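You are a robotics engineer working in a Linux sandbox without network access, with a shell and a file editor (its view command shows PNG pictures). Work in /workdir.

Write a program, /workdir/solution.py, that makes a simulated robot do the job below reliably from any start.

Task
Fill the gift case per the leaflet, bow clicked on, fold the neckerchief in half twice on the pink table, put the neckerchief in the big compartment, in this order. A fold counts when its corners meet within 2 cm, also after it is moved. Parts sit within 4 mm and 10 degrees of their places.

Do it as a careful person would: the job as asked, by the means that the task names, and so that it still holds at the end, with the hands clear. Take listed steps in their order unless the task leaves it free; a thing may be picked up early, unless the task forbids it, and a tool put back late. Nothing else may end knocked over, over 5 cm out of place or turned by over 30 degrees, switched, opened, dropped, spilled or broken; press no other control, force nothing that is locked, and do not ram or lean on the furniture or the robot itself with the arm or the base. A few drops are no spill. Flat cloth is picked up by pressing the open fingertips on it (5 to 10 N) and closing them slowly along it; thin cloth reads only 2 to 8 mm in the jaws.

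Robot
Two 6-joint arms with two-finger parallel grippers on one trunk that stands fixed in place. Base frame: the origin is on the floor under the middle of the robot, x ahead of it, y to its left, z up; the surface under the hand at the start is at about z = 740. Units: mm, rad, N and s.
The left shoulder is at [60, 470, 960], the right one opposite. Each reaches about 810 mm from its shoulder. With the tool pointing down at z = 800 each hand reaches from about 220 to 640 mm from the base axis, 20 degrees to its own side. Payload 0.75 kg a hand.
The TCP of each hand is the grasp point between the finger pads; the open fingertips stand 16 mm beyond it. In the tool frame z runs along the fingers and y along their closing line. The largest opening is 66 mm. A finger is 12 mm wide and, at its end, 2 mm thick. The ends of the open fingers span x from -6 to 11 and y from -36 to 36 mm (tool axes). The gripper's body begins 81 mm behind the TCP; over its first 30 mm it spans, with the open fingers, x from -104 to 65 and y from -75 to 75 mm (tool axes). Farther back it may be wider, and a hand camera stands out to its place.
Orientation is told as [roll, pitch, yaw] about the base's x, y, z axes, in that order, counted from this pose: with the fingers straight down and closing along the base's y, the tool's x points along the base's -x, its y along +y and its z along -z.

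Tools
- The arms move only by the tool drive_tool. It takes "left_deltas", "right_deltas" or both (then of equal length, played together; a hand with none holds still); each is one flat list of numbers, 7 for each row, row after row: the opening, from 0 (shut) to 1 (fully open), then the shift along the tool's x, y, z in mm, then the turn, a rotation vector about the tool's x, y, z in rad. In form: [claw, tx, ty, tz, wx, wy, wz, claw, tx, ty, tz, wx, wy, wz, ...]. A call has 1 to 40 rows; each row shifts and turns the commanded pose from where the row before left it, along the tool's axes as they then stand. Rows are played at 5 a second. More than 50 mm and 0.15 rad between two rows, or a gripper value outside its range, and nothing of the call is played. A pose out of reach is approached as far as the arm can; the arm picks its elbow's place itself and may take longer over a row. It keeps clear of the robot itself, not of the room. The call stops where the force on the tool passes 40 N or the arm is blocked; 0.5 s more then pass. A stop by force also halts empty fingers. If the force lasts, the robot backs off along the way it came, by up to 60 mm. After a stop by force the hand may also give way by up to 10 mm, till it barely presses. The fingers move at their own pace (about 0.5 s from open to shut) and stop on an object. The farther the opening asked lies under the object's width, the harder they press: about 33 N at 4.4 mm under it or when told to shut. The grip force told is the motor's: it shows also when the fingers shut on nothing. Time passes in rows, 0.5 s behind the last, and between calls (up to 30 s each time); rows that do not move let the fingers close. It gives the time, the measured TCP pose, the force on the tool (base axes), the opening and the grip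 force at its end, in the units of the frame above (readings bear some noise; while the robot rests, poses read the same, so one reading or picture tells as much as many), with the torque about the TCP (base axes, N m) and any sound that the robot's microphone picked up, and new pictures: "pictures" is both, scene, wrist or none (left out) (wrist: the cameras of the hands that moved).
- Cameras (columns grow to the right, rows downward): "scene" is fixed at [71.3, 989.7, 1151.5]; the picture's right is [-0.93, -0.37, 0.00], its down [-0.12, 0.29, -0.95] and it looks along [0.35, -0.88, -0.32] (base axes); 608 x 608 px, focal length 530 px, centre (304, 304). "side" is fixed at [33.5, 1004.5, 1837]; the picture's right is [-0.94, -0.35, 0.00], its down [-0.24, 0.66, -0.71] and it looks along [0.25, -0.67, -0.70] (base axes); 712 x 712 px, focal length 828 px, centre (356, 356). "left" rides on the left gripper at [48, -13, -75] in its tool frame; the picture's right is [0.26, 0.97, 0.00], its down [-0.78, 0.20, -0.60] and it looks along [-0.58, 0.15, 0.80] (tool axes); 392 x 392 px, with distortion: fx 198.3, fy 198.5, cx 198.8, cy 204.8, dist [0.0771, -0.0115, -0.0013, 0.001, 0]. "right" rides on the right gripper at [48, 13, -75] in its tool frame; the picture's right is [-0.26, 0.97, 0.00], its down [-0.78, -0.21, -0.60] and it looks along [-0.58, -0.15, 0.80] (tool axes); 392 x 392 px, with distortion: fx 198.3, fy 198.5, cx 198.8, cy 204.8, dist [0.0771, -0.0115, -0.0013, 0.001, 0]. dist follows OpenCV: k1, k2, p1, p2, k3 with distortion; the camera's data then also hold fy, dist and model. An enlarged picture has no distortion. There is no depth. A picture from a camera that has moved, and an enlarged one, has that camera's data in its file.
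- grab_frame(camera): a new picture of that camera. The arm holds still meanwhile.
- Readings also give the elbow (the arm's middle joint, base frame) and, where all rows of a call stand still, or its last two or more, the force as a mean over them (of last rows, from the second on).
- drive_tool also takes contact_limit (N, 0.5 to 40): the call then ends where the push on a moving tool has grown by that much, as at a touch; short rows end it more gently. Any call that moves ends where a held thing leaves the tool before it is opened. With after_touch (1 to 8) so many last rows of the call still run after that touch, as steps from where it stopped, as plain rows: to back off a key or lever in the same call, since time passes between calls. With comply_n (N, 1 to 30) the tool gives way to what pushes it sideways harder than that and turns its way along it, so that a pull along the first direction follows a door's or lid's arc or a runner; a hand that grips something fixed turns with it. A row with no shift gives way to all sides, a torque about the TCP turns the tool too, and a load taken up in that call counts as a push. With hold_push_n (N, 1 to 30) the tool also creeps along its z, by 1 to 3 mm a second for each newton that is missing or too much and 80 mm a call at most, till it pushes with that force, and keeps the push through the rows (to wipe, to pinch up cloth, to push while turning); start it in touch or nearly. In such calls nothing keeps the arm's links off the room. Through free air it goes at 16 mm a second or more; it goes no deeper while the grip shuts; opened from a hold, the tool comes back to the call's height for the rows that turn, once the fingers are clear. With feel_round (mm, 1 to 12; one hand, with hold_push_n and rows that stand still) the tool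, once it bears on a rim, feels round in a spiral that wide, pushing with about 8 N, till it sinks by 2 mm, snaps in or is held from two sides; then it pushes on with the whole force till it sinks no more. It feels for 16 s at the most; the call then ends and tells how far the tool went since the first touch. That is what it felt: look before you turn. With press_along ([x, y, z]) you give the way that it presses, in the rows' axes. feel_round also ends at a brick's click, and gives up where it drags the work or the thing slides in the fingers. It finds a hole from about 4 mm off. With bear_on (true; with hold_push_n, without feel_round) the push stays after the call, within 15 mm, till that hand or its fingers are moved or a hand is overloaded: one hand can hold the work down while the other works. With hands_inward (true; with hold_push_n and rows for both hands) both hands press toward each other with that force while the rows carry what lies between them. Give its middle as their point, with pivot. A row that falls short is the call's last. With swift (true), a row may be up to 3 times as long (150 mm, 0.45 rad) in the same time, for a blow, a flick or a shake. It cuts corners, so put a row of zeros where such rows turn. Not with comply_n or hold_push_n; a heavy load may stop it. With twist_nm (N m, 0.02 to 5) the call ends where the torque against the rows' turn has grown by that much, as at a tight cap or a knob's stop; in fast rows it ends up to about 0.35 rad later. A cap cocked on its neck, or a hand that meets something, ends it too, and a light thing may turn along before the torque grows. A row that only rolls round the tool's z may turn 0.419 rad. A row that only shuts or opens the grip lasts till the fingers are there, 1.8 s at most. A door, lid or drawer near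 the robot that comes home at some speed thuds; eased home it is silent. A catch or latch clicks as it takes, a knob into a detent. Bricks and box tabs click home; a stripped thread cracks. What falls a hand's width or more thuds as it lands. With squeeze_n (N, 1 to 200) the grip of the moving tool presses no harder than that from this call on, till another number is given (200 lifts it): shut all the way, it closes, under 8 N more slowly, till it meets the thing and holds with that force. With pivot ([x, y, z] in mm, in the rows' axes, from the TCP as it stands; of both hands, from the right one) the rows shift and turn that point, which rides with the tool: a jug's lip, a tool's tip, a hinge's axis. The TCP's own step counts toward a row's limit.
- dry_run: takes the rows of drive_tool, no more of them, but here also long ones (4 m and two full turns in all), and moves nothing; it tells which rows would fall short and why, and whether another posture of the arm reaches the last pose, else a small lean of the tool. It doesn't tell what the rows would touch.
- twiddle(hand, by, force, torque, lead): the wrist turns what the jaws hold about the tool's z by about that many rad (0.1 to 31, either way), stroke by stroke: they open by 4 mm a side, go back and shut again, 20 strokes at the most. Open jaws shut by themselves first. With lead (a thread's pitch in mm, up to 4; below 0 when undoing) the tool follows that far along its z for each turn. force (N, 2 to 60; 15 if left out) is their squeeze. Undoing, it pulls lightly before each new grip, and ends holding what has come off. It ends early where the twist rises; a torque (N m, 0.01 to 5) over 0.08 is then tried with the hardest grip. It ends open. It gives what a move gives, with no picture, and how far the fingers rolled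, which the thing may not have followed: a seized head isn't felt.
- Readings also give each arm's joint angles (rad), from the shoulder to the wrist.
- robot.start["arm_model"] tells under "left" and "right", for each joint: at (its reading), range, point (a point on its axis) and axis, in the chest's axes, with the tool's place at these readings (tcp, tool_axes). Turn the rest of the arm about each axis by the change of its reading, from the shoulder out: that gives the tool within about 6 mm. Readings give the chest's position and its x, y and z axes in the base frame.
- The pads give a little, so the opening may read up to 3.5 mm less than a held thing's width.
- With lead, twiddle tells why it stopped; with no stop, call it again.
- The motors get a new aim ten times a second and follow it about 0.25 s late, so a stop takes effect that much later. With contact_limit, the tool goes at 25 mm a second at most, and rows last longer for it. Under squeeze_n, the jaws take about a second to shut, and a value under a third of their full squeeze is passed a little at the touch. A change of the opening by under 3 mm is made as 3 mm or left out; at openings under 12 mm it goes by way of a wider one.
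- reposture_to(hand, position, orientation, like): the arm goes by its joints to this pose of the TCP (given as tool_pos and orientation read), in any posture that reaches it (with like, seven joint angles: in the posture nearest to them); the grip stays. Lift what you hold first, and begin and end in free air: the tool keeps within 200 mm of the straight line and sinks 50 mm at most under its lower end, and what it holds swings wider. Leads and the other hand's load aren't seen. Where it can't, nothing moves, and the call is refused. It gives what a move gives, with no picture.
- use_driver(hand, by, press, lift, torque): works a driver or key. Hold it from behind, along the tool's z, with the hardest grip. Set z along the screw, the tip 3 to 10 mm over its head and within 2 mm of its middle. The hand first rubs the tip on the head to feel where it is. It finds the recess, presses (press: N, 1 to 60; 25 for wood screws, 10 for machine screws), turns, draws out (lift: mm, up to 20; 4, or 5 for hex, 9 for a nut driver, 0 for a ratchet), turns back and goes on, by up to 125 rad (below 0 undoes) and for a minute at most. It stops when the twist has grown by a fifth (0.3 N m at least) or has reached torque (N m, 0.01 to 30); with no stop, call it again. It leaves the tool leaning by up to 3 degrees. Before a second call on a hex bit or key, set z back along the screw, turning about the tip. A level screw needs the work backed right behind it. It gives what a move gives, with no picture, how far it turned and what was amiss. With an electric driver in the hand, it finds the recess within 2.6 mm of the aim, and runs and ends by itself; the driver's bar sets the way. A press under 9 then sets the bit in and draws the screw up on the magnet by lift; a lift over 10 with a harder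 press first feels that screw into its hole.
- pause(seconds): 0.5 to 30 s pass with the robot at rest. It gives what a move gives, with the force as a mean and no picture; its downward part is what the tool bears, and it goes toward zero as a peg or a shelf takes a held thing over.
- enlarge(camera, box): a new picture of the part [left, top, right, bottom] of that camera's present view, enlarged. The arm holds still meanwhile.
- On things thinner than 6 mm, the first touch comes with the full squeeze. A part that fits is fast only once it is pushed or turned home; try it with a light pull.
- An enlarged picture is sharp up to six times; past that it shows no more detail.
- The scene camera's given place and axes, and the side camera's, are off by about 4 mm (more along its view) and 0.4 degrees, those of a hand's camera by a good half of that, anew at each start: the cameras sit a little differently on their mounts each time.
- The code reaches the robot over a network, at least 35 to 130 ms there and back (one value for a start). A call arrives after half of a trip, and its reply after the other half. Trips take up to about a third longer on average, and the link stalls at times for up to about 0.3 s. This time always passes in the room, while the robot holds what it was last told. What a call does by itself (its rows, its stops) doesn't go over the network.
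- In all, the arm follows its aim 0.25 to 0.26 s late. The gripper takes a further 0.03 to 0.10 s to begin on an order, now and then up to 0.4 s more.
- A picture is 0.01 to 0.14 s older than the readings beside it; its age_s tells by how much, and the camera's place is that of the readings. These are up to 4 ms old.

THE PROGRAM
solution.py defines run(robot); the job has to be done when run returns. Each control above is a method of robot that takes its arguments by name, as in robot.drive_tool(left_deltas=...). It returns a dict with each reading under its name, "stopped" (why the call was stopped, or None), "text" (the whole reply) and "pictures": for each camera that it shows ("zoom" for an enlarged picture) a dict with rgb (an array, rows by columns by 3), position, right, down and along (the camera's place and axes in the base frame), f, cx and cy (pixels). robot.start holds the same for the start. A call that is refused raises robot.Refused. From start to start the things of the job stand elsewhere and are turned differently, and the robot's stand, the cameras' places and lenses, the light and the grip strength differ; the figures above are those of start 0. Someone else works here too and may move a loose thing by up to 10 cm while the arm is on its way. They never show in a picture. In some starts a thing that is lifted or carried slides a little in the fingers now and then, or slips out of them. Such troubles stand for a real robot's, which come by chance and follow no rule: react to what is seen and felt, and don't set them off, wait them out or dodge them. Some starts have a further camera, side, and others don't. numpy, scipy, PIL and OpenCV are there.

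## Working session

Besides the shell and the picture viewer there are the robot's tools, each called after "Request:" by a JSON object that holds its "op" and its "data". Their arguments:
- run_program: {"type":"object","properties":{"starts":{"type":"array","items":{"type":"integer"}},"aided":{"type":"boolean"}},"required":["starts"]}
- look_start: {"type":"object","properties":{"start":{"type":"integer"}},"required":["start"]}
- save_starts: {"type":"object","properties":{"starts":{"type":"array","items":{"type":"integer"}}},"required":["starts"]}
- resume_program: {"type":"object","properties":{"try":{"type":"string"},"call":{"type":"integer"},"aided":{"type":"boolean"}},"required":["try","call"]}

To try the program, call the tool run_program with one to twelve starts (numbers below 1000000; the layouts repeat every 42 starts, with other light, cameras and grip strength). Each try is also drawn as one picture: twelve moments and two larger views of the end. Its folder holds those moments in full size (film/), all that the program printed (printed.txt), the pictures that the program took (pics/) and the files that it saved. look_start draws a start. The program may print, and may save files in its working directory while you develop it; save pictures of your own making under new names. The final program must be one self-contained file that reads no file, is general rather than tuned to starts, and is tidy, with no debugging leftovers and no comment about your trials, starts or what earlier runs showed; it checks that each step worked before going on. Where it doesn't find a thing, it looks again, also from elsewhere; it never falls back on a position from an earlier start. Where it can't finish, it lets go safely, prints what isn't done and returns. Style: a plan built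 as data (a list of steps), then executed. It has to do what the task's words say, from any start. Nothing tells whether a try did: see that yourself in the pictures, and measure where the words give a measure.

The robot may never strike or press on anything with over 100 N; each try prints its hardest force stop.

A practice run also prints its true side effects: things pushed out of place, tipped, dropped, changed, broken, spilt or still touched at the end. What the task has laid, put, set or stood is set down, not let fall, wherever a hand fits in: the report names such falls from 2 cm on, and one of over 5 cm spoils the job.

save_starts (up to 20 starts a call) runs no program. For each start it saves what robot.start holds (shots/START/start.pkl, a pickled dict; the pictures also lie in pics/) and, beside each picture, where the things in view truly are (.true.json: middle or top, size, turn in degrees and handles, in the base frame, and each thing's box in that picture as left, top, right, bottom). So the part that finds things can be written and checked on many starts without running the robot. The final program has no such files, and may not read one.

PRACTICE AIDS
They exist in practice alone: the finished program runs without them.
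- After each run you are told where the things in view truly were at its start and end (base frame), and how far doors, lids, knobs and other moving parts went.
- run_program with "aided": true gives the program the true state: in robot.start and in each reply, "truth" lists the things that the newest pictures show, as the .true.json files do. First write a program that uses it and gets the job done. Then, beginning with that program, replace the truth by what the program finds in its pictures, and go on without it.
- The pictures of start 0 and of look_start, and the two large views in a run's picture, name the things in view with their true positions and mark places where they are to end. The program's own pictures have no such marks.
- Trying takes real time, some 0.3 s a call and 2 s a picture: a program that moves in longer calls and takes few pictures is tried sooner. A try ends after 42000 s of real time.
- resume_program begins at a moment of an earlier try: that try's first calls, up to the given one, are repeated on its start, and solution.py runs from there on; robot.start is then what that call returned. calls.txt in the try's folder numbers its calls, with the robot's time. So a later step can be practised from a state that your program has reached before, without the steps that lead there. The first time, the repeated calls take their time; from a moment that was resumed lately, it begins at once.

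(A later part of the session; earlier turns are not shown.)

```bash
cd /workdir && ls && ls src tools runs | head -120 && wc -l src/* && cat src/sa_cloth.py && cat src/dev.py && cat tmp/main1.py
```

```text
exp
pics
runs
shots
solution.py
src
start0
tmp
tools
runs:
002_start0
003_start1
004_start1
004_start11
004_start17
004_start5
004_start6
005_start1
005_start6
005_start8
006_start1
006_start6
008_start1
009_start1
010_start1
011_start1
012_start1
013_start1
014_start1
015_start0
015_start1
015_start10
015_start13
016_start0
016_start6
017_start0
017_start1
017_start6
018_start0
018_start1
018_start2
018_start6
019_start3
019_start5
019_start7
020_start0
020_start5
020_start7
021_start11
021_start13
021_start21
021_start3
021_start5
021_start7
021_start8
021_start9
022_start11
022_start13
022_start21
022_start7
022_start8
023_start1
023_start13
024_start1
025_start1
025_start13
026_start1
026_start13

src:
dev.py
s1_geometry.py
s2_shapes.py
s3_belief.py
s4_vision.py
s5_arm.py
s6_world.py
s7_routes.py
s8_parts.py
s9_assembly.py
sa_cloth.py
sz_plan.py

tools:
at.py
b.sh
bund.py
cl.sh
col.py
core0.py
csim.py
ed.py
fing.py
fric.py
geo.py
lib.py
mont.py
o.sh
rect.py
reg.py
tab.py
tcase.py
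tsurv.py
  160 src/dev.py
  110 src/s1_geometry.py
  148 src/s2_shapes.py
  125 src/s3_belief.py
  324 src/s4_vision.py
  119 src/s5_arm.py
  124 src/s6_world.py
  101 src/s7_routes.py
  144 src/s8_parts.py
  299 src/s9_assembly.py
   49 src/sa_cloth.py
   38 src/sz_plan.py
 1741 total


# ---------------------------------------------------------------------------------------------
# Handling cloth
# ---------------------------------------------------------------------------------------------

def on_top(pose, height=0.0):
    """The tool pose with its lowest fingertip so high over the table."""
    return raised(pose, TABLE_Z + height - apply(pose, FINGER_POINTS)[:, 2].min())


def crease_hand(world, arm, point, crease, shifts=((0, 0, 0),)):
    """The easiest (cost, pose) that closes across a crease at the point and can be shifted as given."""
    room, best = Room(world, arm, parked=True), (np.inf, None)
    for lean, flip in itertools.product(np.radians(np.arange(-64, 65, 4)), (0, np.pi)):
        pose = on_top(hand_at(point, heading(crease) + flip, lean))
        poses = [frame(shift) @ pose for shift in shifts]
        cost = max(strain(arm, p, 15) for p in poses)
        if cost < best[0] and all(room.arm_gap(p) > 5 for p in poses):
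            best = cost, pose
    return best


def glide(goals, step=12.0, grips=None):
    """Moves the hands together, in straight lines, to their goals."""
    count = max(len(line(arm.pose(), goal, step)) for arm, goal in goals.items())
    drive({arm: [arm.tool.readings_at(p) for p in between(arm.pose(), goal, count)] for arm, goal in goals.items()}, {})


def touch_down(world, poses, opening, force=7.0):
    for arm, pose in poses.items():
        arm.grip = opening
        travel(world, arm, raised(pose, 30))
        arm.settle(raised(pose, 5), 1.5)
    for arm, pose in poses.items():
        arm.move(raised(pose, -0.5), step=3)
        arm.push(-force * UP)
        arm.tool.feel_height(arm.tip(), (on_top(arm.pose(), 0.7) - arm.pose())[2, 3])
        note("touch", arm.side, (arm.pose() - pose)[:3, 3], turn_of(inv(pose) @ arm.pose()) * 1e3, arm.force)  # DEV


def pinch(world, poses, opening=66.0, force=4.0):
    touch_down(world, poses, opening, force)
    rows = [value for share in [*np.repeat(np.linspace(1, 0, 20), 2)] for value in (share * opening / FULL_OPENING, *[0] * 6)]
    reply = world.robot.drive_tool(**{arm.side + "_deltas": rows for arm in poses}, squeeze_n=200)
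    for arm in poses:
        arm.grip = 0
        arm.read(reply)
        note("pinched", arm.side, arm.tool.opening, (arm.pose() - poses[arm])[:3, 3], arm.force)  # DEV


import contextlib, pickle, time, os, traceback
np.set_printoptions(precision=2, suppress=True, linewidth=200)
DEV = dict(n=0, t=0.0, moves=[], draw=True, dir='.', last=None)


def note(*words):
    print('%.0f' % DEV['t'], *[('%.2f' % w if isinstance(w, (float, np.floating)) else w.round(1) if isinstance(w, np.ndarray) and w.dtype.kind == 'f' else w) for w in words])


def record(arm, path, reply):
    DEV['t'] = reply['time_s']
    DEV['moves'].append((arm.side, np.array(path), arm.command.copy(), arm.tool.joints.copy(), arm.bias.copy(), arm.force.copy(), reply['time_s']))
    if reply['stopped'] or 'short' in reply['text'] or 'measured one' in reply['text']:
        note('STOP', reply['stopped'], [l for l in reply['text'].split('\n') if not l.startswith(('left_', 'right_', 'chest', 'time'))])


def trace(view, node, outline, share):
    if not DEV['draw']:
        return
    if not hasattr(view, 'im'):
        DEV['n'] += 1
        view.id = DEV['n']
        view.im = np.clip(view.rgb[..., ::-1], 0, 255).astype(np.uint8).copy()
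        view.k = 0
    if len(outline) >= 12:
        view.pose = view.camera.pose()
        off, q = outline.match(2)
        for u, g in zip(outline.pixels, q):
            cv2.circle(view.im, tuple(np.round(u * 16).astype(int)), 6, (0, 255, 0) if g > 0.25 else (255, 255, 0), -1, cv2.LINE_AA, 4)
        view.k += 1
        cv2.putText(view.im, '%s %.2f' % (node.name, share), (3, 14 + 12 * view.k), 0, 0.4, (255, 255, 255), 1)
    cv2.imwrite('%s/v%03d_%s.jpg' % (DEV['dir'], view.id, view.camera.name), view.im, [1, 92])


class Recorder:
    def __init__(self, robot):
        self.robot, self.start, self.Refused, self.log, self.truth = robot, robot.start, robot.Refused, [('start', {}, robot.start)], {}

    def __getattr__(self, name):
        def call(**k):
            r = getattr(self.robot, name)(**k)
            self.log.append((name, k, r))
            if r.get('truth'):
                new = {t['name'] for t in r['truth']}
                same = DEV.get('truth_t') == DEV['t']
                DEV['truth'] = r['truth'] + [t for t in DEV.get('truth') or [] if t['name'] not in new or (same and t['centre'] not in [u.get('centre') for u in r['truth']] if 'centre' in t else False)]
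                DEV['truth_t'] = DEV['t']
            return r
        return call


def devrun(main):
    def go(robot):
        rec = Recorder(robot)
        with contextlib.redirect_stdout(open('out.txt', 'w', buffering=1)):
            try:
                t = time.time()
                main(rec)
            except Exception:
                print(traceback.format_exc())
            finally:
                print('real', time.time() - t, 'cpu', time.process_time())
                pickle.dump(DEV['moves'], open('moves.pkl', 'wb'))
                pickle.dump(DEV.get('shots'), open('shots.pkl', 'wb'))
                pickle.dump([(n, k, {a: ({c: {d: e for d, e in p.items() if d != 'rgb'} for c, p in b.items()} if a == 'pictures' else b) for a, b in r.items()}) for n, k, r in rec.log], open('log.pkl', 'wb'))
    return go


def compare(world, names=None):
    tr = DEV.get('truth') or []
    c = [t for t in tr if t['name'] == 'gift case']
    if not c:
        return
    M = frame((*c[0]['centre'][:2], 740), (0, 0, np.radians(c[0]['yaw'] + 90))) @ inv(world.case.pose())
    out = []
    for p in world.things:
        T = M @ p.pose()
        ts = [t for t in tr if t['name'] == p.name]
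        if names and (p.name not in names or p is not next(x for x in world.parts if x.name == p.name and not x.place)):
            continue
        if ts:
            t = min(ts, key=lambda t: norm(T[:3, 3] - t['centre']))
            n = 360 / getattr(getattr(p, 'kind', None), 'symmetry', 4)
            out.append('%s %s %.0f' % (p.name[:5], (T[:3, 3] - t['centre']).round(1), 0 if n < 20 else (np.degrees(heading(T[:, 0])) - t.get('yaw', 0) + 45) % 90 - 45))
        else:
            out.append('%s @%s %.0f' % (p.name[:7], T[:3, 3].round(), np.degrees(heading(T[:, 0]))))
    note('ERR', '; '.join(out), 'MISSING', [p.name for p in world.parts if p not in world.things])


def snap(world):
    nodes = list(world.cameras.values()) + [a.hand for a in world.arms.values()] + [world.case] + world.racks + world.parts
    nodes += [n for n in world.things if n not in nodes]
    nodes = [n for n in nodes if isinstance(n, Node)]
    ref = lambda p: None if p is None else p.side if isinstance(p, Tool) else nodes.index(p)
    shapes = {id(v): k for k, v in globals().items() if isinstance(v, Shape)}
    kinds = {id(v): k for k, v in globals().items() if isinstance(v, Kind)}
    places = [a[1] for _, _, a in PLAN if len(a) == 2]
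    return dict(mean=world.belief.mean.copy(), cov=world.belief.cov.astype(np.float64), t=DEV['t'], truth=DEV.get('truth'),
                nodes=[dict(name=n.name, parent=ref(n.parent), anchor=n.anchor, slots=n.slots, shape=shapes.get(id(n.shape)), kind=kinds.get(id(getattr(n, 'kind', None))),
                            place=places.index(n.place) if getattr(n, 'place', None) in places else None, thing=n in world.things) for n in nodes],
                arms={s: (a.tool.joints, 0, a.tool.opening, a.grip, ref(a.held) if isinstance(a.held, Node) else None) for s, a in world.arms.items()})


def _develop(self, name, picture, old=World.develop):
    view = old(self, name, picture)
    view.shot = dict(call=len(getattr(self.robot, 'log', [])) - 1, camera=name, fits=[])
    DEV.setdefault('shots', []).append(view.shot)
    view.shot['state'] = snap(self)
    return view


def _fit(self, views, node, *a, old=World.fit, **k):
    for view in views:
        if hasattr(view, 'shot') and not view.shot['fits']:
            view.shot['state'] = snap(self)
    share = old(self, views, node, *a, **k)
    for view in views:
        if hasattr(view, 'shot'):
            view.shot['fits'].append((int(node.slots[0]), node.name, share))
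    return share


World.develop, World.fit = _develop, _fit


def true_misfit(part, place):
    tr = DEV.get('truth') or []
    c = [t for t in tr if t['name'] == 'gift case']
    ts = [t for t in tr if t['name'] == part.name]
    if not c or not ts:
        return None
    M = inv(frame((*c[0]['centre'][:2], 740), (0, 0, np.radians(c[0]['yaw'] + 90))))
    t = min(ts, key=lambda t: norm(apply(M, t['centre']) - place.local[:3, 3]))
    return '%s yaw %s tilt %s case %s %s' % ((apply(M, t['centre']) - place.local[:3, 3]).round(1), t['yaw'], t.get('tilt'), c[0]['centre'][:2], c[0]['yaw'])


def all_steps(robot, first=0, last=99):
    world = DEV['world'] = World(robot)
    for name, f, a in PLAN[:2] + PLAN[max(first, 2):last]:
        note('STEP', name)
        if not carry_out(world, name, f, a):
            return note('FAILED', name)


def see(world, tag='', cams=None, r=None):
    """dev: true corners, and a zoomed picture round them"""
    c = DEV.get('corners')
    pts = None if c is None else np.r_[c + 60, c - 60, [a.tip() for a in world.arms.values() if norm(a.tip() - c.mean(0)) < 330] or c] if r is None else r
    for cam in cams or world.fixed_cameras[-1:]:
        v = world.picture(cam, pts)
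        DEV['k'] = DEV.get('k', 0) + 1
        cv2.imwrite('c%02d_%s.jpg' % (DEV['k'], tag), np.clip(v.rgb[..., ::-1], 0, 255).astype(np.uint8))
    t = [t for t in DEV.get('truth') or [] if t['name'] == 'neckerchief']
    if t:
        t = t[0]
        c = DEV['corners'] = np.array(t['own_corners'], float)
        note('SEE', tag, (c - (0, 0, 740)).astype(int).tolist(), t.get('lies_open'), t['top_z'] - 740, [a.tool.opening for a in world.arms.values()], {k: v for k, v in t.items() if k not in ('name', 'centre', 'corners', 'top_z', 'own_corners', 'lies_open', 'box')})
        return c
def lift_lay(world, P, d, tag):
    sh = lambda s: glide({a: frame(s) @ p for a, p in P.items()})
    sh(80 * UP); see(world, tag + 'half')
    sh(160 * UP); see(world, tag + 'hang')
    sh(135 * UP); sh(150 * d + 12 * UP); see(world, tag + 'laid')
    for a in P: a.set_grip(30)
    sh(165 * d + 60 * UP); sh(165 * d + 160 * UP)
    return see(world, tag + 'free')

def main(robot):
    world = World(robot); DEV['draw'] = False
    survey(world)
    L, R = world.arms['left'], world.arms['right']
    c = see(world); m = c.mean(0); ey = unit(c[0] - c[1]); ex = unit(c[2] - c[1])
    two = world.case.pose()[1, 3] > 200
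    sf = [(0, 0, 0), 160 * UP, -150 * ex, -165 * ex + 160 * UP]
    if two:
        P = {a: crease_hand(world, a, m + s * 150 * ey, ey, sf)[1] for a, s in ((L, 1), (R, -1))}
    else:
        park(world, L)
        P = {R: crease_hand(world, R, m, ey, sf)[1]}
    pinch(world, P); see(world, 'pinch')
    c = lift_lay(world, P, -ex, '1')
    park(world, L)
    m = c.mean(0) - 85 * ex
    P = {R: crease_hand(world, R, m, ex, [(0, 0, 0), 160 * UP])[1]}
    pinch(world, P); see(world, 'pinch2')
    lift_lay(world, P, -ey, '2')
```

```bash
cd /workdir && cat src/s1_geometry.py src/s2_shapes.py src/s3_belief.py src/s5_arm.py
```

```text
"""Fill the gift case, fold the neckerchief twice and lay it in the big compartment.

All things are known by shape and colour only.  Their places, and the errors of the arms and
cameras, are estimated together from outlines in the pictures.  Units: mm, rad, N.
"""
import copy
import functools
import itertools

import cv2
import numpy as np
from numpy.linalg import inv, norm
from scipy.spatial import ConvexHull
from scipy.spatial.transform import Rotation

# ---------------------------------------------------------------------------------------------
# Geometry and kinematics
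# ---------------------------------------------------------------------------------------------

TABLE_Z = 740.0
UP = np.array([0.0, 0.0, 1.0])
TOOL_DOWN = np.diag([-1.0, 1.0, -1.0, 1.0])
FINGERTIP = np.array([4.5, 0.0, 16.0])
FULL_OPENING = 66.0

SHOULDERS = {"left": np.array([60.0, 470.0, 960.0]), "right": np.array([60.0, -470.0, 960.0])}
LINKS = np.array([[0, 0, 0], [0, 0, 0], [59.5, 0, 300], [0, 0, 0], [0, 0, 300], [0, 0, 199.75]])
AXES = np.eye(3)[[2, 1, 1, 2, 1, 2]]
JOINT_MIN = np.array([-3.05, -1.81, 0.45, -3.05, 0.15, -3.05])
JOINT_MAX = np.array([3.05, 1.22, 2.9, 3.05, 2.19, 3.05])


class Trouble(Exception):
    """A step did not work out."""


def frame(shift=(0, 0, 0), turn=(0, 0, 0)):
    pose = np.eye(4)
    pose[:3, :3] = cv2.Rodrigues(np.array(turn, float))[0]
    pose[:3, 3] = shift
    return pose


def yawed(angle):
    return frame(turn=(0, 0, angle))


def raised(pose, height):
    return frame((0, 0, height)) @ pose


def apply(pose, points):
    return np.asarray(points, float) @ pose[:3, :3].T + pose[:3, 3]


def turn_of(pose):
    return Rotation.from_matrix(pose[:3, :3]).as_rotvec()


def heading(vector):
    return np.arctan2(vector[1], vector[0])


def unit(vector):
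    return vector / (norm(vector, axis=-1, keepdims=True) + 1e-12)


def between(start, end, count):
    """Evenly spaced poses after start, up to end."""
    shift, turn = end[:3, 3] - start[:3, 3], turn_of(inv(start) @ end)
    return [frame(shift * k / count) @ start @ frame(turn=turn * k / count) for k in range(1, count + 1)]


def line(start, end, step, turn_step=0.1):
    shift, turn = end[:3, 3] - start[:3, 3], turn_of(inv(start) @ end)
    return between(start, end, int(max(norm(shift) / step, norm(turn) / turn_step)) + 1)


def link_frames(side, joints):
    frames = [frame(SHOULDERS[side])]
    for link, axis, angle in zip(LINKS, AXES, joints):
        frames.append(frames[-1] @ frame(link, axis * angle))
    return frames[1:]


def joints_for(side, pose):
    """Elbow-up joint angles for a tool pose; beyond reach the arm comes out straight."""
    wrist = pose[:3, 3] - LINKS[5, 2] * pose[:3, 2] - SHOULDERS[side]
    upper, fore, crank = norm(LINKS[2]), LINKS[4, 2], np.arctan2(LINKS[2, 0], LINKS[2, 2])
    bend = np.arccos(np.clip((wrist @ wrist - upper ** 2 - fore ** 2) / (2 * upper * fore), -1, 1))
    waist = heading(wrist)
    shoulder = (np.arctan2(norm(wrist[:2]), wrist[2]) - crank
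                - np.arctan2(fore * np.sin(bend), upper + fore * np.cos(bend)))
    elbow = bend + crank
    rest = (yawed(waist) @ frame(turn=(0, shoulder + elbow, 0))).T @ pose
    return np.array([waist, shoulder, elbow, heading(rest[:, 2]), np.arccos(np.clip(rest[2, 2], -1, 1)),
                     np.arctan2(rest[2, 1], -rest[2, 0])])


def joint_axes(frames):
    return np.array([f[:3, :3] @ axis for f, axis in zip(frames, AXES)]), np.array([f[:3, 3] for f in frames])


def gravity_torques(frames):
    axes, origins = joint_axes(frames)
    torques = np.zeros(6)
    for link, mass, centre in ((1, 0.8, (20, 0, 220)), (3, 0.7, (0, 0, 170)), (5, 0.9, (-10, 0, -110))):
        arms = apply(frames[link], centre) - origins
        torques[:link + 1] += (9.81e-3 * mass * (arms[:, 0] * axes[:, 1] - arms[:, 1] * axes[:, 0]))[:link + 1]
    return torques


# ---------------------------------------------------------------------------------------------
# What things look like
# ---------------------------------------------------------------------------------------------

# Mean and spread of (red over green, blue over green, brightness), as logarithms, in a picture
# that is balanced on the table top.
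TABLE_RGB = np.array([195.0, 152.0, 143.0])
COLOURS = {
    "table": ((0.23, -0.055, -0.08), (0.04, 0.035, 0.2)),
    "wood": ((0.28, -0.19, -1.0), (0.075, 0.05, 0.27)),
    "cream": ((0.055, -0.125, 0.15), (0.035, 0.04, 0.2)),
    "gold": ((0.29, -0.7, -0.55), (0.08, 0.14, 0.35)),
    "rack": ((0.04, -0.01, -0.72), (0.06, 0.035, 0.35)),
    "ply": ((0.24, -0.34, -0.4), (0.05, 0.055, 0.4)),
    "card": ((0.085, -0.1, -0.2), (0.05, 0.04, 0.3)),
    "black": ((0.09, -0.06, -1.28), (0.06, 0.04, 0.25)),
    "green": ((-0.22, -0.28, -0.6), (0.16, 0.08, 0.3)),
    "blue": ((-0.04, 0.32, -0.75), (0.14, 0.14, 0.3)),
    "rose": ((0.9, 0.25, -0.62), (0.2, 0.09, 0.25)),
    "amber": ((0.47, -0.92, -0.7), (0.1, 0.22, 0.25)),
    "red": ((1.08, 0.1, -0.95), (0.28, 0.08, 0.35)),
    "paper": ((0.05, -0.07, 0.18), (0.04, 0.045, 0.2)),
    "purple": ((0.31, 0.32, -0.2), (0.09, 0.2, 0.25)),
}
PALE = {"cream", "card", "paper"}


def block(xs, ys, zs):
    return np.array(list(itertools.product(xs, ys, zs)), float)


def wall(xs, ys, height, radius):
    """A block whose top and upright edges are rounded."""
    points = []
    for rise, swing in itertools.product(np.radians([0, 30, 60, 90]), np.radians([0, 45, 90])):
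        dx, dy, dz = radius * (1 - np.array([np.cos(rise) * np.cos(swing), np.cos(rise) * np.sin(swing),
                                             np.sin(rise)]))
        points.append(block((xs[0] + dx, xs[1] - dx), (ys[0] + dy, ys[1] - dy), (0, height - dz)))
    return np.vstack(points)


def turned(profile, centre=(0, 0), sides=20):
    """A round solid from (radius, height) pairs."""
    angles = np.arange(sides) * 2 * np.pi / sides
    return np.array([(centre[0] + r * np.cos(a), centre[1] + r * np.sin(a), z) for r, z in profile for a in angles])


class Shape:
    """A union of convex solids, each given as (corner points, colour name or None)."""

    def __init__(self, solids):
        self.points = np.vstack([points for points, _ in solids])
        self.colours = np.array([colour or "" for _, colour in solids], "U8")
        self.low, self.high = self.points.min(0), self.points.max(0)
        self.middle, self.radius = (self.low + self.high) / 2, norm(self.high - self.low) / 2
        planes, edges, self.first_planes, first_point = [], [], [], 0
        for solid, (points, _) in enumerate(solids):
            hull = ConvexHull(points)
            _, firsts, faces = np.unique(hull.equations.round(5) + 0.0, axis=0, return_index=True,
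                                         return_inverse=True)
            faces = faces.ravel() + len(planes)
            self.first_planes.append(len(planes))
            planes += list(hull.equations[firsts])
            for (face, corner), other in np.ndenumerate(hull.neighbors):
                if faces[face] < faces[other]:
                    ends = np.delete(hull.simplices[face], corner) + first_point
                    edges.append([*ends, faces[face], faces[other], solid])
            first_point += len(points)
        self.planes, self.edges = np.array(planes), np.array(edges)

    def distances(self, points):
        """From each point to each solid; negative inside, too small off its corners."""
        return np.maximum.reduceat(points @ self.planes[:, :3].T + self.planes[:, 3], self.first_planes, 1)

    def cast(self, origin, rays):
        """How far each ray goes till it meets a solid, and which one that is."""
        slopes = rays @ self.planes[:, :3].T + 1e-12
        reach = -(self.planes[:, :3] @ origin + self.planes[:, 3]) / slopes
        enter = np.maximum.reduceat(np.where(slopes < 0, reach, -np.inf), self.first_planes, 1)
        leave = np.minimum.reduceat(np.where(slopes > 0, reach, np.inf), self.first_planes, 1)
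        enter[(enter >= leave) | (enter <= 0)] = np.inf
        return enter.min(1), enter.argmin(1)


def centred(x, y, z):
    return block((-x / 2, x / 2), (-y / 2, y / 2), (-z / 2, z / 2))


def bottle(liquid, cap):
    return Shape([(turned([(19, -45), (19, 12.5), (12, 20)]), liquid),
                  (turned([(12.4, 20), (12.4, 42.5), (11.7, 44.3), (10, 45)]), cap)])


def petal(profile, width, eighths):
    """A flat solid from (radius, height) pairs, turned by so many eighths of a circle."""
    return apply(yawed(eighths * np.pi / 4), [(r, y, z) for r, z in profile for y in (-width / 2, width / 2)])


def fingers(opening):
    """Both fingers in the tool frame."""
    blade = np.vstack([block((-0.65, 9.7), (0, 0.25), (16,)), block((20.1,), (3.7, 22.5), (-35,)),
                       block((-25.9,), (7, 11), (-55,))])
    knuckle = np.vstack([block((21.4 + 7.1 * np.cos(a),), (9.6, 25), (-48.8 + 7.1 * np.sin(a),))
                         for a in np.radians([-10, 20, 50, 80, 110, 150, 200])])
    root = np.vstack([block((28.2,), (9.1, 26), (-49.8,)), block((-29,), (6, 25), (-55, -70)),
                      block((23,), (9.1, 27), (-70,))])
    return Shape([((points + (0, opening / 2, 0)) * (1, side, 1), colour) for side in (1, -1)
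                  for points, colour in ((blade, "black"), (knuckle, "black"), (root, None))])


# The case's frame lies on the table under its middle; x points to the wall with pin and clip.
FLOOR, RIM, PIN_X, CLIP_Y = 6.0, 36.0, 138.6, -60.0
CASE = Shape([(block((-135, 135), (-100, 100), (0, FLOOR)), "cream"),
              (wall((-142, -135), (-107, 107), RIM, 2.5), "wood"), (wall((135, 142), (-107, 107), RIM, 2.5), "wood"),
              (wall((-142, 142), (-107, -100), RIM, 2.5), "wood"), (wall((-142, 142), (100, 107), RIM, 2.5), "wood"),
              (turned([(2.5, RIM), (2.5, 43), (1.5, 44)], (PIN_X, 0), 12), "gold"),
              (block((135, 142), (-89, -31), (RIM, 50)), "gold")]
             + [(block((-135, -131), (y + 2.4 * s, y + 5.4 * s), (FLOOR, 34)), "wood")
                for y in (-50, 0, 50) for s in (1, -1)]
             + [(block((-79 + 2.9 * s, -79 + 5.9 * s), (96 * end, 100 * end), (FLOOR, 34)), "wood")
                for end in (1, -1) for s in (1, -1)])
LONG_RACK = Shape([(block((-110, 110), (-18, 18), (0, 18)), "rack")])
SHORT_RACK = Shape([(block((-34, 34), (-66, 66), (0, 18)), "rack")])
LEAFLET = Shape([(np.vstack([block((0, 5), (-210, 210), (0,)), block((122, 127), (-210, 210), (265,))]), "paper"),
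                 (np.vstack([block((8, 193), (-170, 170), (0,)), block((118,), (-170, 170), (230,))]), None)])
TABLE = Shape([(block((205, 955), (-900, 900), (TABLE_Z - 40, TABLE_Z)), "table")])
STAND = Shape([(block((-300, 160), (-700, 700), (760, 840)), None)])

# Each loose part's frame lies in its middle.
LONG_DIVIDER = Shape([(centred(199, 5, 38), "ply")]
                     + [(block((x - 5.4, x + 5.4), (2.5 * face, 6.5 * face), (-19, 9)), "wood")
                        for x in (-50, 0, 50) for face in (1, -1)])
SHORT_DIVIDER = Shape([(centred(53, 4, 38), "ply")])
CLOTH = Shape([(block((-170, 170), (-170, 170), (0, 1.1)), "purple")])
CARD = Shape([(centred(50, 2, 42), "card")])
BOW = Shape([(turned([(8.1, -12), (8.1, 0)]), "red")]
            + [(petal([(3, 1.5), (12.5, -1.9), (16.5, -0.4), (19.2, 2.6), (17.8, 5), (13.4, 4.7)], 8.2, k), "red")
               for k in range(8)]
            + [(petal([(3, 0), (14.4, 0.4), (15.4, 9.6), (13.9, 13), (7.8, 14.8), (0, 9.8)], 0.6, k + 0.5), "red")
               for k in range(8)])

# The arm's bulk, by the link that carries it.
ARM_SHAPES = {1: Shape([(block((-35, 35), (-50, 50), (-120, 80)), None), (block((-20, 20), (-25, 25), (0, 300)), None)]),
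              3: Shape([(block((-28, 28), (-48, 48), (-25, 110)), None), (block((-24, 24), (-30, 30), (110, 315)), None)]),
              5: Shape([(block((-33, 33), (-80, 80), (-102, -70)), None), (block((-28, 28), (-32, 32), (-205, -102)), None),
                        (block((-118, -25), (-26, 26), (-148, -97)), None), (block((49, 70), (-25, 25), (-102, -76)), None)])}


# ---------------------------------------------------------------------------------------------
# Where things are: one Kalman filter over all poses and all errors of the arms and cameras
# ---------------------------------------------------------------------------------------------

def on_table(shift, turn):
    """The spread of a pose that can only slide and turn on a level surface."""
    return shift, shift, 0, 0, 0, turn


def twists(axes, origins):
    """Motions (velocity at the base origin, spin) for turns about the given lines."""
    return np.c_[np.cross(origins, axes), axes].T


def free_twists(axes, origin):
    return np.c_[np.r_[axes, np.zeros((3, 3))], twists(axes.T, origin)]


class Belief:
    def __init__(self):
        self.mean, self.cov = np.zeros(0), np.zeros((0, 0))

    def add(self, spread):
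        slots = np.arange(len(spread)) + len(self.mean)
        self.mean, self.cov = np.pad(self.mean, (0, len(spread))), np.pad(self.cov, (0, len(spread)))
        self.loosen(slots, spread)
        return slots

    def clone(self, slots):
        order = np.r_[np.arange(len(self.mean)), slots]
        self.mean, self.cov = self.mean[order], self.cov[np.ix_(order, order)]
        return np.arange(len(order) - len(slots), len(order))

    def loosen(self, slots, spread):
        self.cov[slots, slots] += np.square(spread)

    def measure(self, slopes, surprise, noise):
        gain = self.cov @ slopes / (slopes @ self.cov @ slopes + noise ** 2)
        self.mean, self.cov = self.mean + gain * surprise, self.cov - np.outer(gain, slopes @ self.cov)

    def fade(self, slots, spread, keep=0.0):
        """Keeps only a share of what is known about these slots."""
        self.mean[slots] *= keep
        self.cov[slots] *= keep
        self.cov[:, slots] *= keep
        self.loosen(slots, np.array(spread) * np.sqrt(1 - keep ** 2))


class Node:
    """An uncertain pose, relative to a parent or to the base."""

    def __init__(self, belief, parent, anchor, spread, shape=None, name=""):
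        self.belief, self.parent, self.anchor, self.shape, self.name = belief, parent, anchor, shape, name
        self.slots = belief.add(spread)

    def put(self, parent, anchor, spread):
        self.parent, self.anchor = parent, anchor
        self.belief.fade(self.slots, spread)

    def loosen(self, spread):
        self.belief.loosen(self.slots, spread)

    def local(self):
        change = self.belief.mean[self.slots]
        return frame(self.anchor[:3, 3] + change[:3], change[3:]) @ frame(-self.anchor[:3, 3]) @ self.anchor

    def pose(self):
        return self.parent.pose() @ self.local() if self.parent else self.local()

    def motions(self):
        """How the pose moves with each number of the belief."""
        motions = self.parent.motions() if self.parent else np.zeros((6, len(self.belief.mean)))
        axes = self.parent.pose()[:3, :3] if self.parent else np.eye(3)
        motions[:, self.slots] = free_twists(axes, self.pose()[:3, 3])
        return motions


class Tool:
    """Where a hand truly is: its joint readings, corrected for their offsets and a displaced mount."""
    WOBBLE = (0.5, 0.5, 0.4, 0.0025, 0.0025, 0.002)

    def __init__(self, belief, side):
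        self.belief, self.side = belief, side
        self.offsets = belief.add([0.03, 0.025, 0.025, 0.04, 0.04, 0.04])
        self.mount = Node(belief, None, frame(SHOULDERS[side]), (9, 9, 5, 0.008, 0.008, 0))
        self.wobble = belief.add(self.WOBBLE)
        self.joints, self.opening = np.zeros(6), FULL_OPENING

    def read(self, reply):
        pose = frame(reply[self.side + "_tool_pos"],
                     Rotation.from_euler("xyz", reply[self.side + "_orientation"]).as_rotvec()) @ TOOL_DOWN
        joints = joints_for(self.side, pose)
        self.belief.fade(self.wobble, self.WOBBLE, 0.8 * np.exp(-norm(joints - self.joints) / 0.7))
        self.joints, self.opening = joints, reply[self.side + "_opening"]

    def errors(self):
        """The corrections at the arm's foot, in its joints and at its tip."""
        mean = self.belief.mean
        return (self.mount.local() @ frame(-SHOULDERS[self.side]), mean[self.offsets],
                frame(*mean[self.wobble].reshape(2, 3)))

    def frames(self):
        foot, offsets, tip = self.errors()
        frames = [foot @ f for f in link_frames(self.side, self.joints + offsets)]
        return frames[:-1] + [frames[-1] @ tip]

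    def pose(self):
        return self.frames()[-1]

    def motions(self):
        frames, motions = self.frames(), self.mount.motions()
        motions[:, self.offsets] = twists(*joint_axes(frames))
        motions[:, self.wobble] = free_twists(frames[-1][:3, :3], frames[-1][:3, 3])
        return motions

    def feel_height(self, point, surprise):
        """Takes in that this point of the hand is so much higher than was believed."""
        self.belief.measure(np.r_[UP, np.cross(point, UP)] @ self.motions(), surprise, 0.7)

    def readings_at(self, pose):
        """What the joints read when the hand truly is at pose."""
        foot, offsets, tip = self.errors()
        return joints_for(self.side, inv(foot) @ pose @ inv(tip)) - offsets


# ---------------------------------------------------------------------------------------------
# Moving an arm
# ---------------------------------------------------------------------------------------------

class Arm:
    """Drives one soft arm: each joint is aimed past its goal by its sag and its friction."""
    SAG = np.array([0, -0.0025, -0.0015, -0.024, -0.005, 0])
    PLAY = np.array([0.0018, 0.0023, 0.001, 0.0024, 0.003, 0.0025])
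    PLAY_PER_LOAD = np.array([0, 0.0015, 0.0013, 0, 0.004, 0])
    GIVE = 0.0028  # rad for each N m

    def __init__(self, robot, belief, side):
        self.robot, self.side, self.tool = robot, side, Tool(belief, side)
        self.hand = Node(belief, self.tool, np.eye(4), np.zeros(6), name=side + " hand")
        self.grip, self.bias, self.held, self.heard = FULL_OPENING, np.zeros(6), None, ""
        self.read(robot.start)
        self.command = self.tool.joints

    def read(self, reply):
        if self.hand.shape is None or abs(reply[self.side + "_opening"] - self.tool.opening) > 0.05:
            self.hand.shape = fingers(reply[self.side + "_opening"])
        self.tool.read(reply)
        self.force = np.array(reply[self.side + "_ft_force"])
        self.heard += str(reply.get("heard", ""))

    def pose(self):
        return self.tool.pose()

    def shapes(self):
        frames = self.tool.frames()
        return [(shape, frames[link]) for link, shape in [*ARM_SHAPES.items(), (5, self.hand.shape)]]

    def tip(self):
        return apply(self.pose(), FINGERTIP)

    def reaches(self, pose, margin=0.03):
        joints = self.tool.readings_at(pose)
        return bool((joints > JOINT_MIN + margin).all() and (joints < JOINT_MAX - margin).all())

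    def friction(self, joints):
        """The middle and half the width of the band of commands in which the joints stay there."""
        load = gravity_torques(link_frames(self.side, joints))
        return joints + self.bias + self.SAG * load, self.PLAY + self.PLAY_PER_LOAD * abs(load)

    def aims(self, path):
        """Commands that first take up the play and then lead the joints along the path."""
        middle, play = self.friction(self.tool.joints)
        lead, last, aims = np.clip((self.command - middle) / play, -1, 1), self.tool.joints, []
        for joints in path:
            lead = np.clip(lead + (joints - last) / 0.001, -1, 1)
            if not aims:
                aims.append(middle + 0.8 * lead * play)
            middle, play = self.friction(joints)
            aims.append(middle + lead * play)
            last = joints
        return np.clip(aims, JOINT_MIN - 0.1 * (JOINT_MIN > 0), JOINT_MAX)

    def follow(self, path, grips=None, learn=0.0, **options):
        """Runs through joint readings; learn is how much of the final miss goes into the bias."""
        drive({self: path}, {self: grips}, **options)
        self.bias = np.clip(self.bias + learn * (path[-1] - self.tool.joints), -0.025, 0.025)

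    def move(self, pose, step=8.0, learn=0.0, **options):
        """Goes in a straight line, by step mm a row."""
        self.follow([self.tool.readings_at(p) for p in line(self.pose(), pose, step)], learn=learn, **options)

    def settle(self, pose, tolerance=1.2, point=FINGERTIP, height=4.5):
        """Lines the point of the tool up over its goal.  It sinks with each try, to keep the play on one side."""
        for attempt in range(5):
            goal = within_reach(self, raised(pose, height * (1 - attempt / 4)))
            self.move(goal, learn=0.5 if attempt else 0.75)
            miss = apply(self.pose(), point) - apply(goal, point)
            if norm(miss * (1, 1, 0.5)) < tolerance * (1 + attempt / 5):
                break
        note("settle", attempt, miss, turn_of(self.pose() @ inv(goal)) * 1e3)  # DEV

    def push(self, force):
        """Pushes on what the hand touches, with the given force."""
        frames = link_frames(self.side, self.tool.joints)
        axes, origins = joint_axes(frames)
        torques = np.cross(axes, frames[-1][:3, 3] - origins) @ force / 1000
        self.follow([self.tool.joints + share * self.GIVE * torques for share in (0.4, 0.7, 1, 1)])

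    def set_grip(self, opening, **options):
        self.grip = opening
        self.read(self.robot.drive_tool(**{self.side + "_deltas": [opening / FULL_OPENING] + [0] * 6}, **options))

    def resync(self):
        """Makes the robot's commanded pose equal to ours again; in free air only."""
        self.command = np.clip(self.friction(self.tool.joints)[0], JOINT_MIN, JOINT_MAX)
        pose = link_frames(self.side, self.command)[-1]
        angles = Rotation.from_matrix((pose @ TOOL_DOWN)[:3, :3]).as_euler("xyz")
        self.read(self.robot.reposture_to(hand=self.side, position=pose[:3, 3].tolist(), orientation=angles.tolist()))


def drive(paths, grips, **options):
    """Plays equally long joint paths on one or both arms, with an opening for each step if given."""
    rows = {arm: [] for arm in paths}
    for k, aims in enumerate(zip(*[arm.aims(path) for arm, path in paths.items()])):
        legs = [[link_frames(arm.side, joints)[-1] for joints in (arm.command, aim)] for arm, aim in zip(paths, aims)]
        count = max(len(line(*leg, 48, 0.145)) for leg in legs)
        for arm, aim, (start, end) in zip(paths, aims, legs):
            arm.command = aim
            if k and grips.get(arm) is not None:
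                arm.grip = grips[arm][k - 1]
            shift, turn = (inv(start) @ end)[:3, 3] / count, turn_of(inv(start) @ end) / count
            rows[arm] += [[arm.grip / FULL_OPENING, *apply(frame(turn=-turn * i), shift), *turn] for i in range(count)]
    for first in range(0, len(rows[arm]), 40):
        reply = arm.robot.drive_tool(**{a.side + "_deltas": np.ravel(rows[a][first:first + 40]).tolist() for a in rows},
                                     **options)
        for moved in rows:
            moved.read(reply)
            record(moved, paths[moved], reply)  # DEV
        if reply["stopped"] or "now the measured one" in reply["text"]:
            for moved in rows:
                moved.command = moved.tool.joints
            raise Trouble("the arm was stopped")
```

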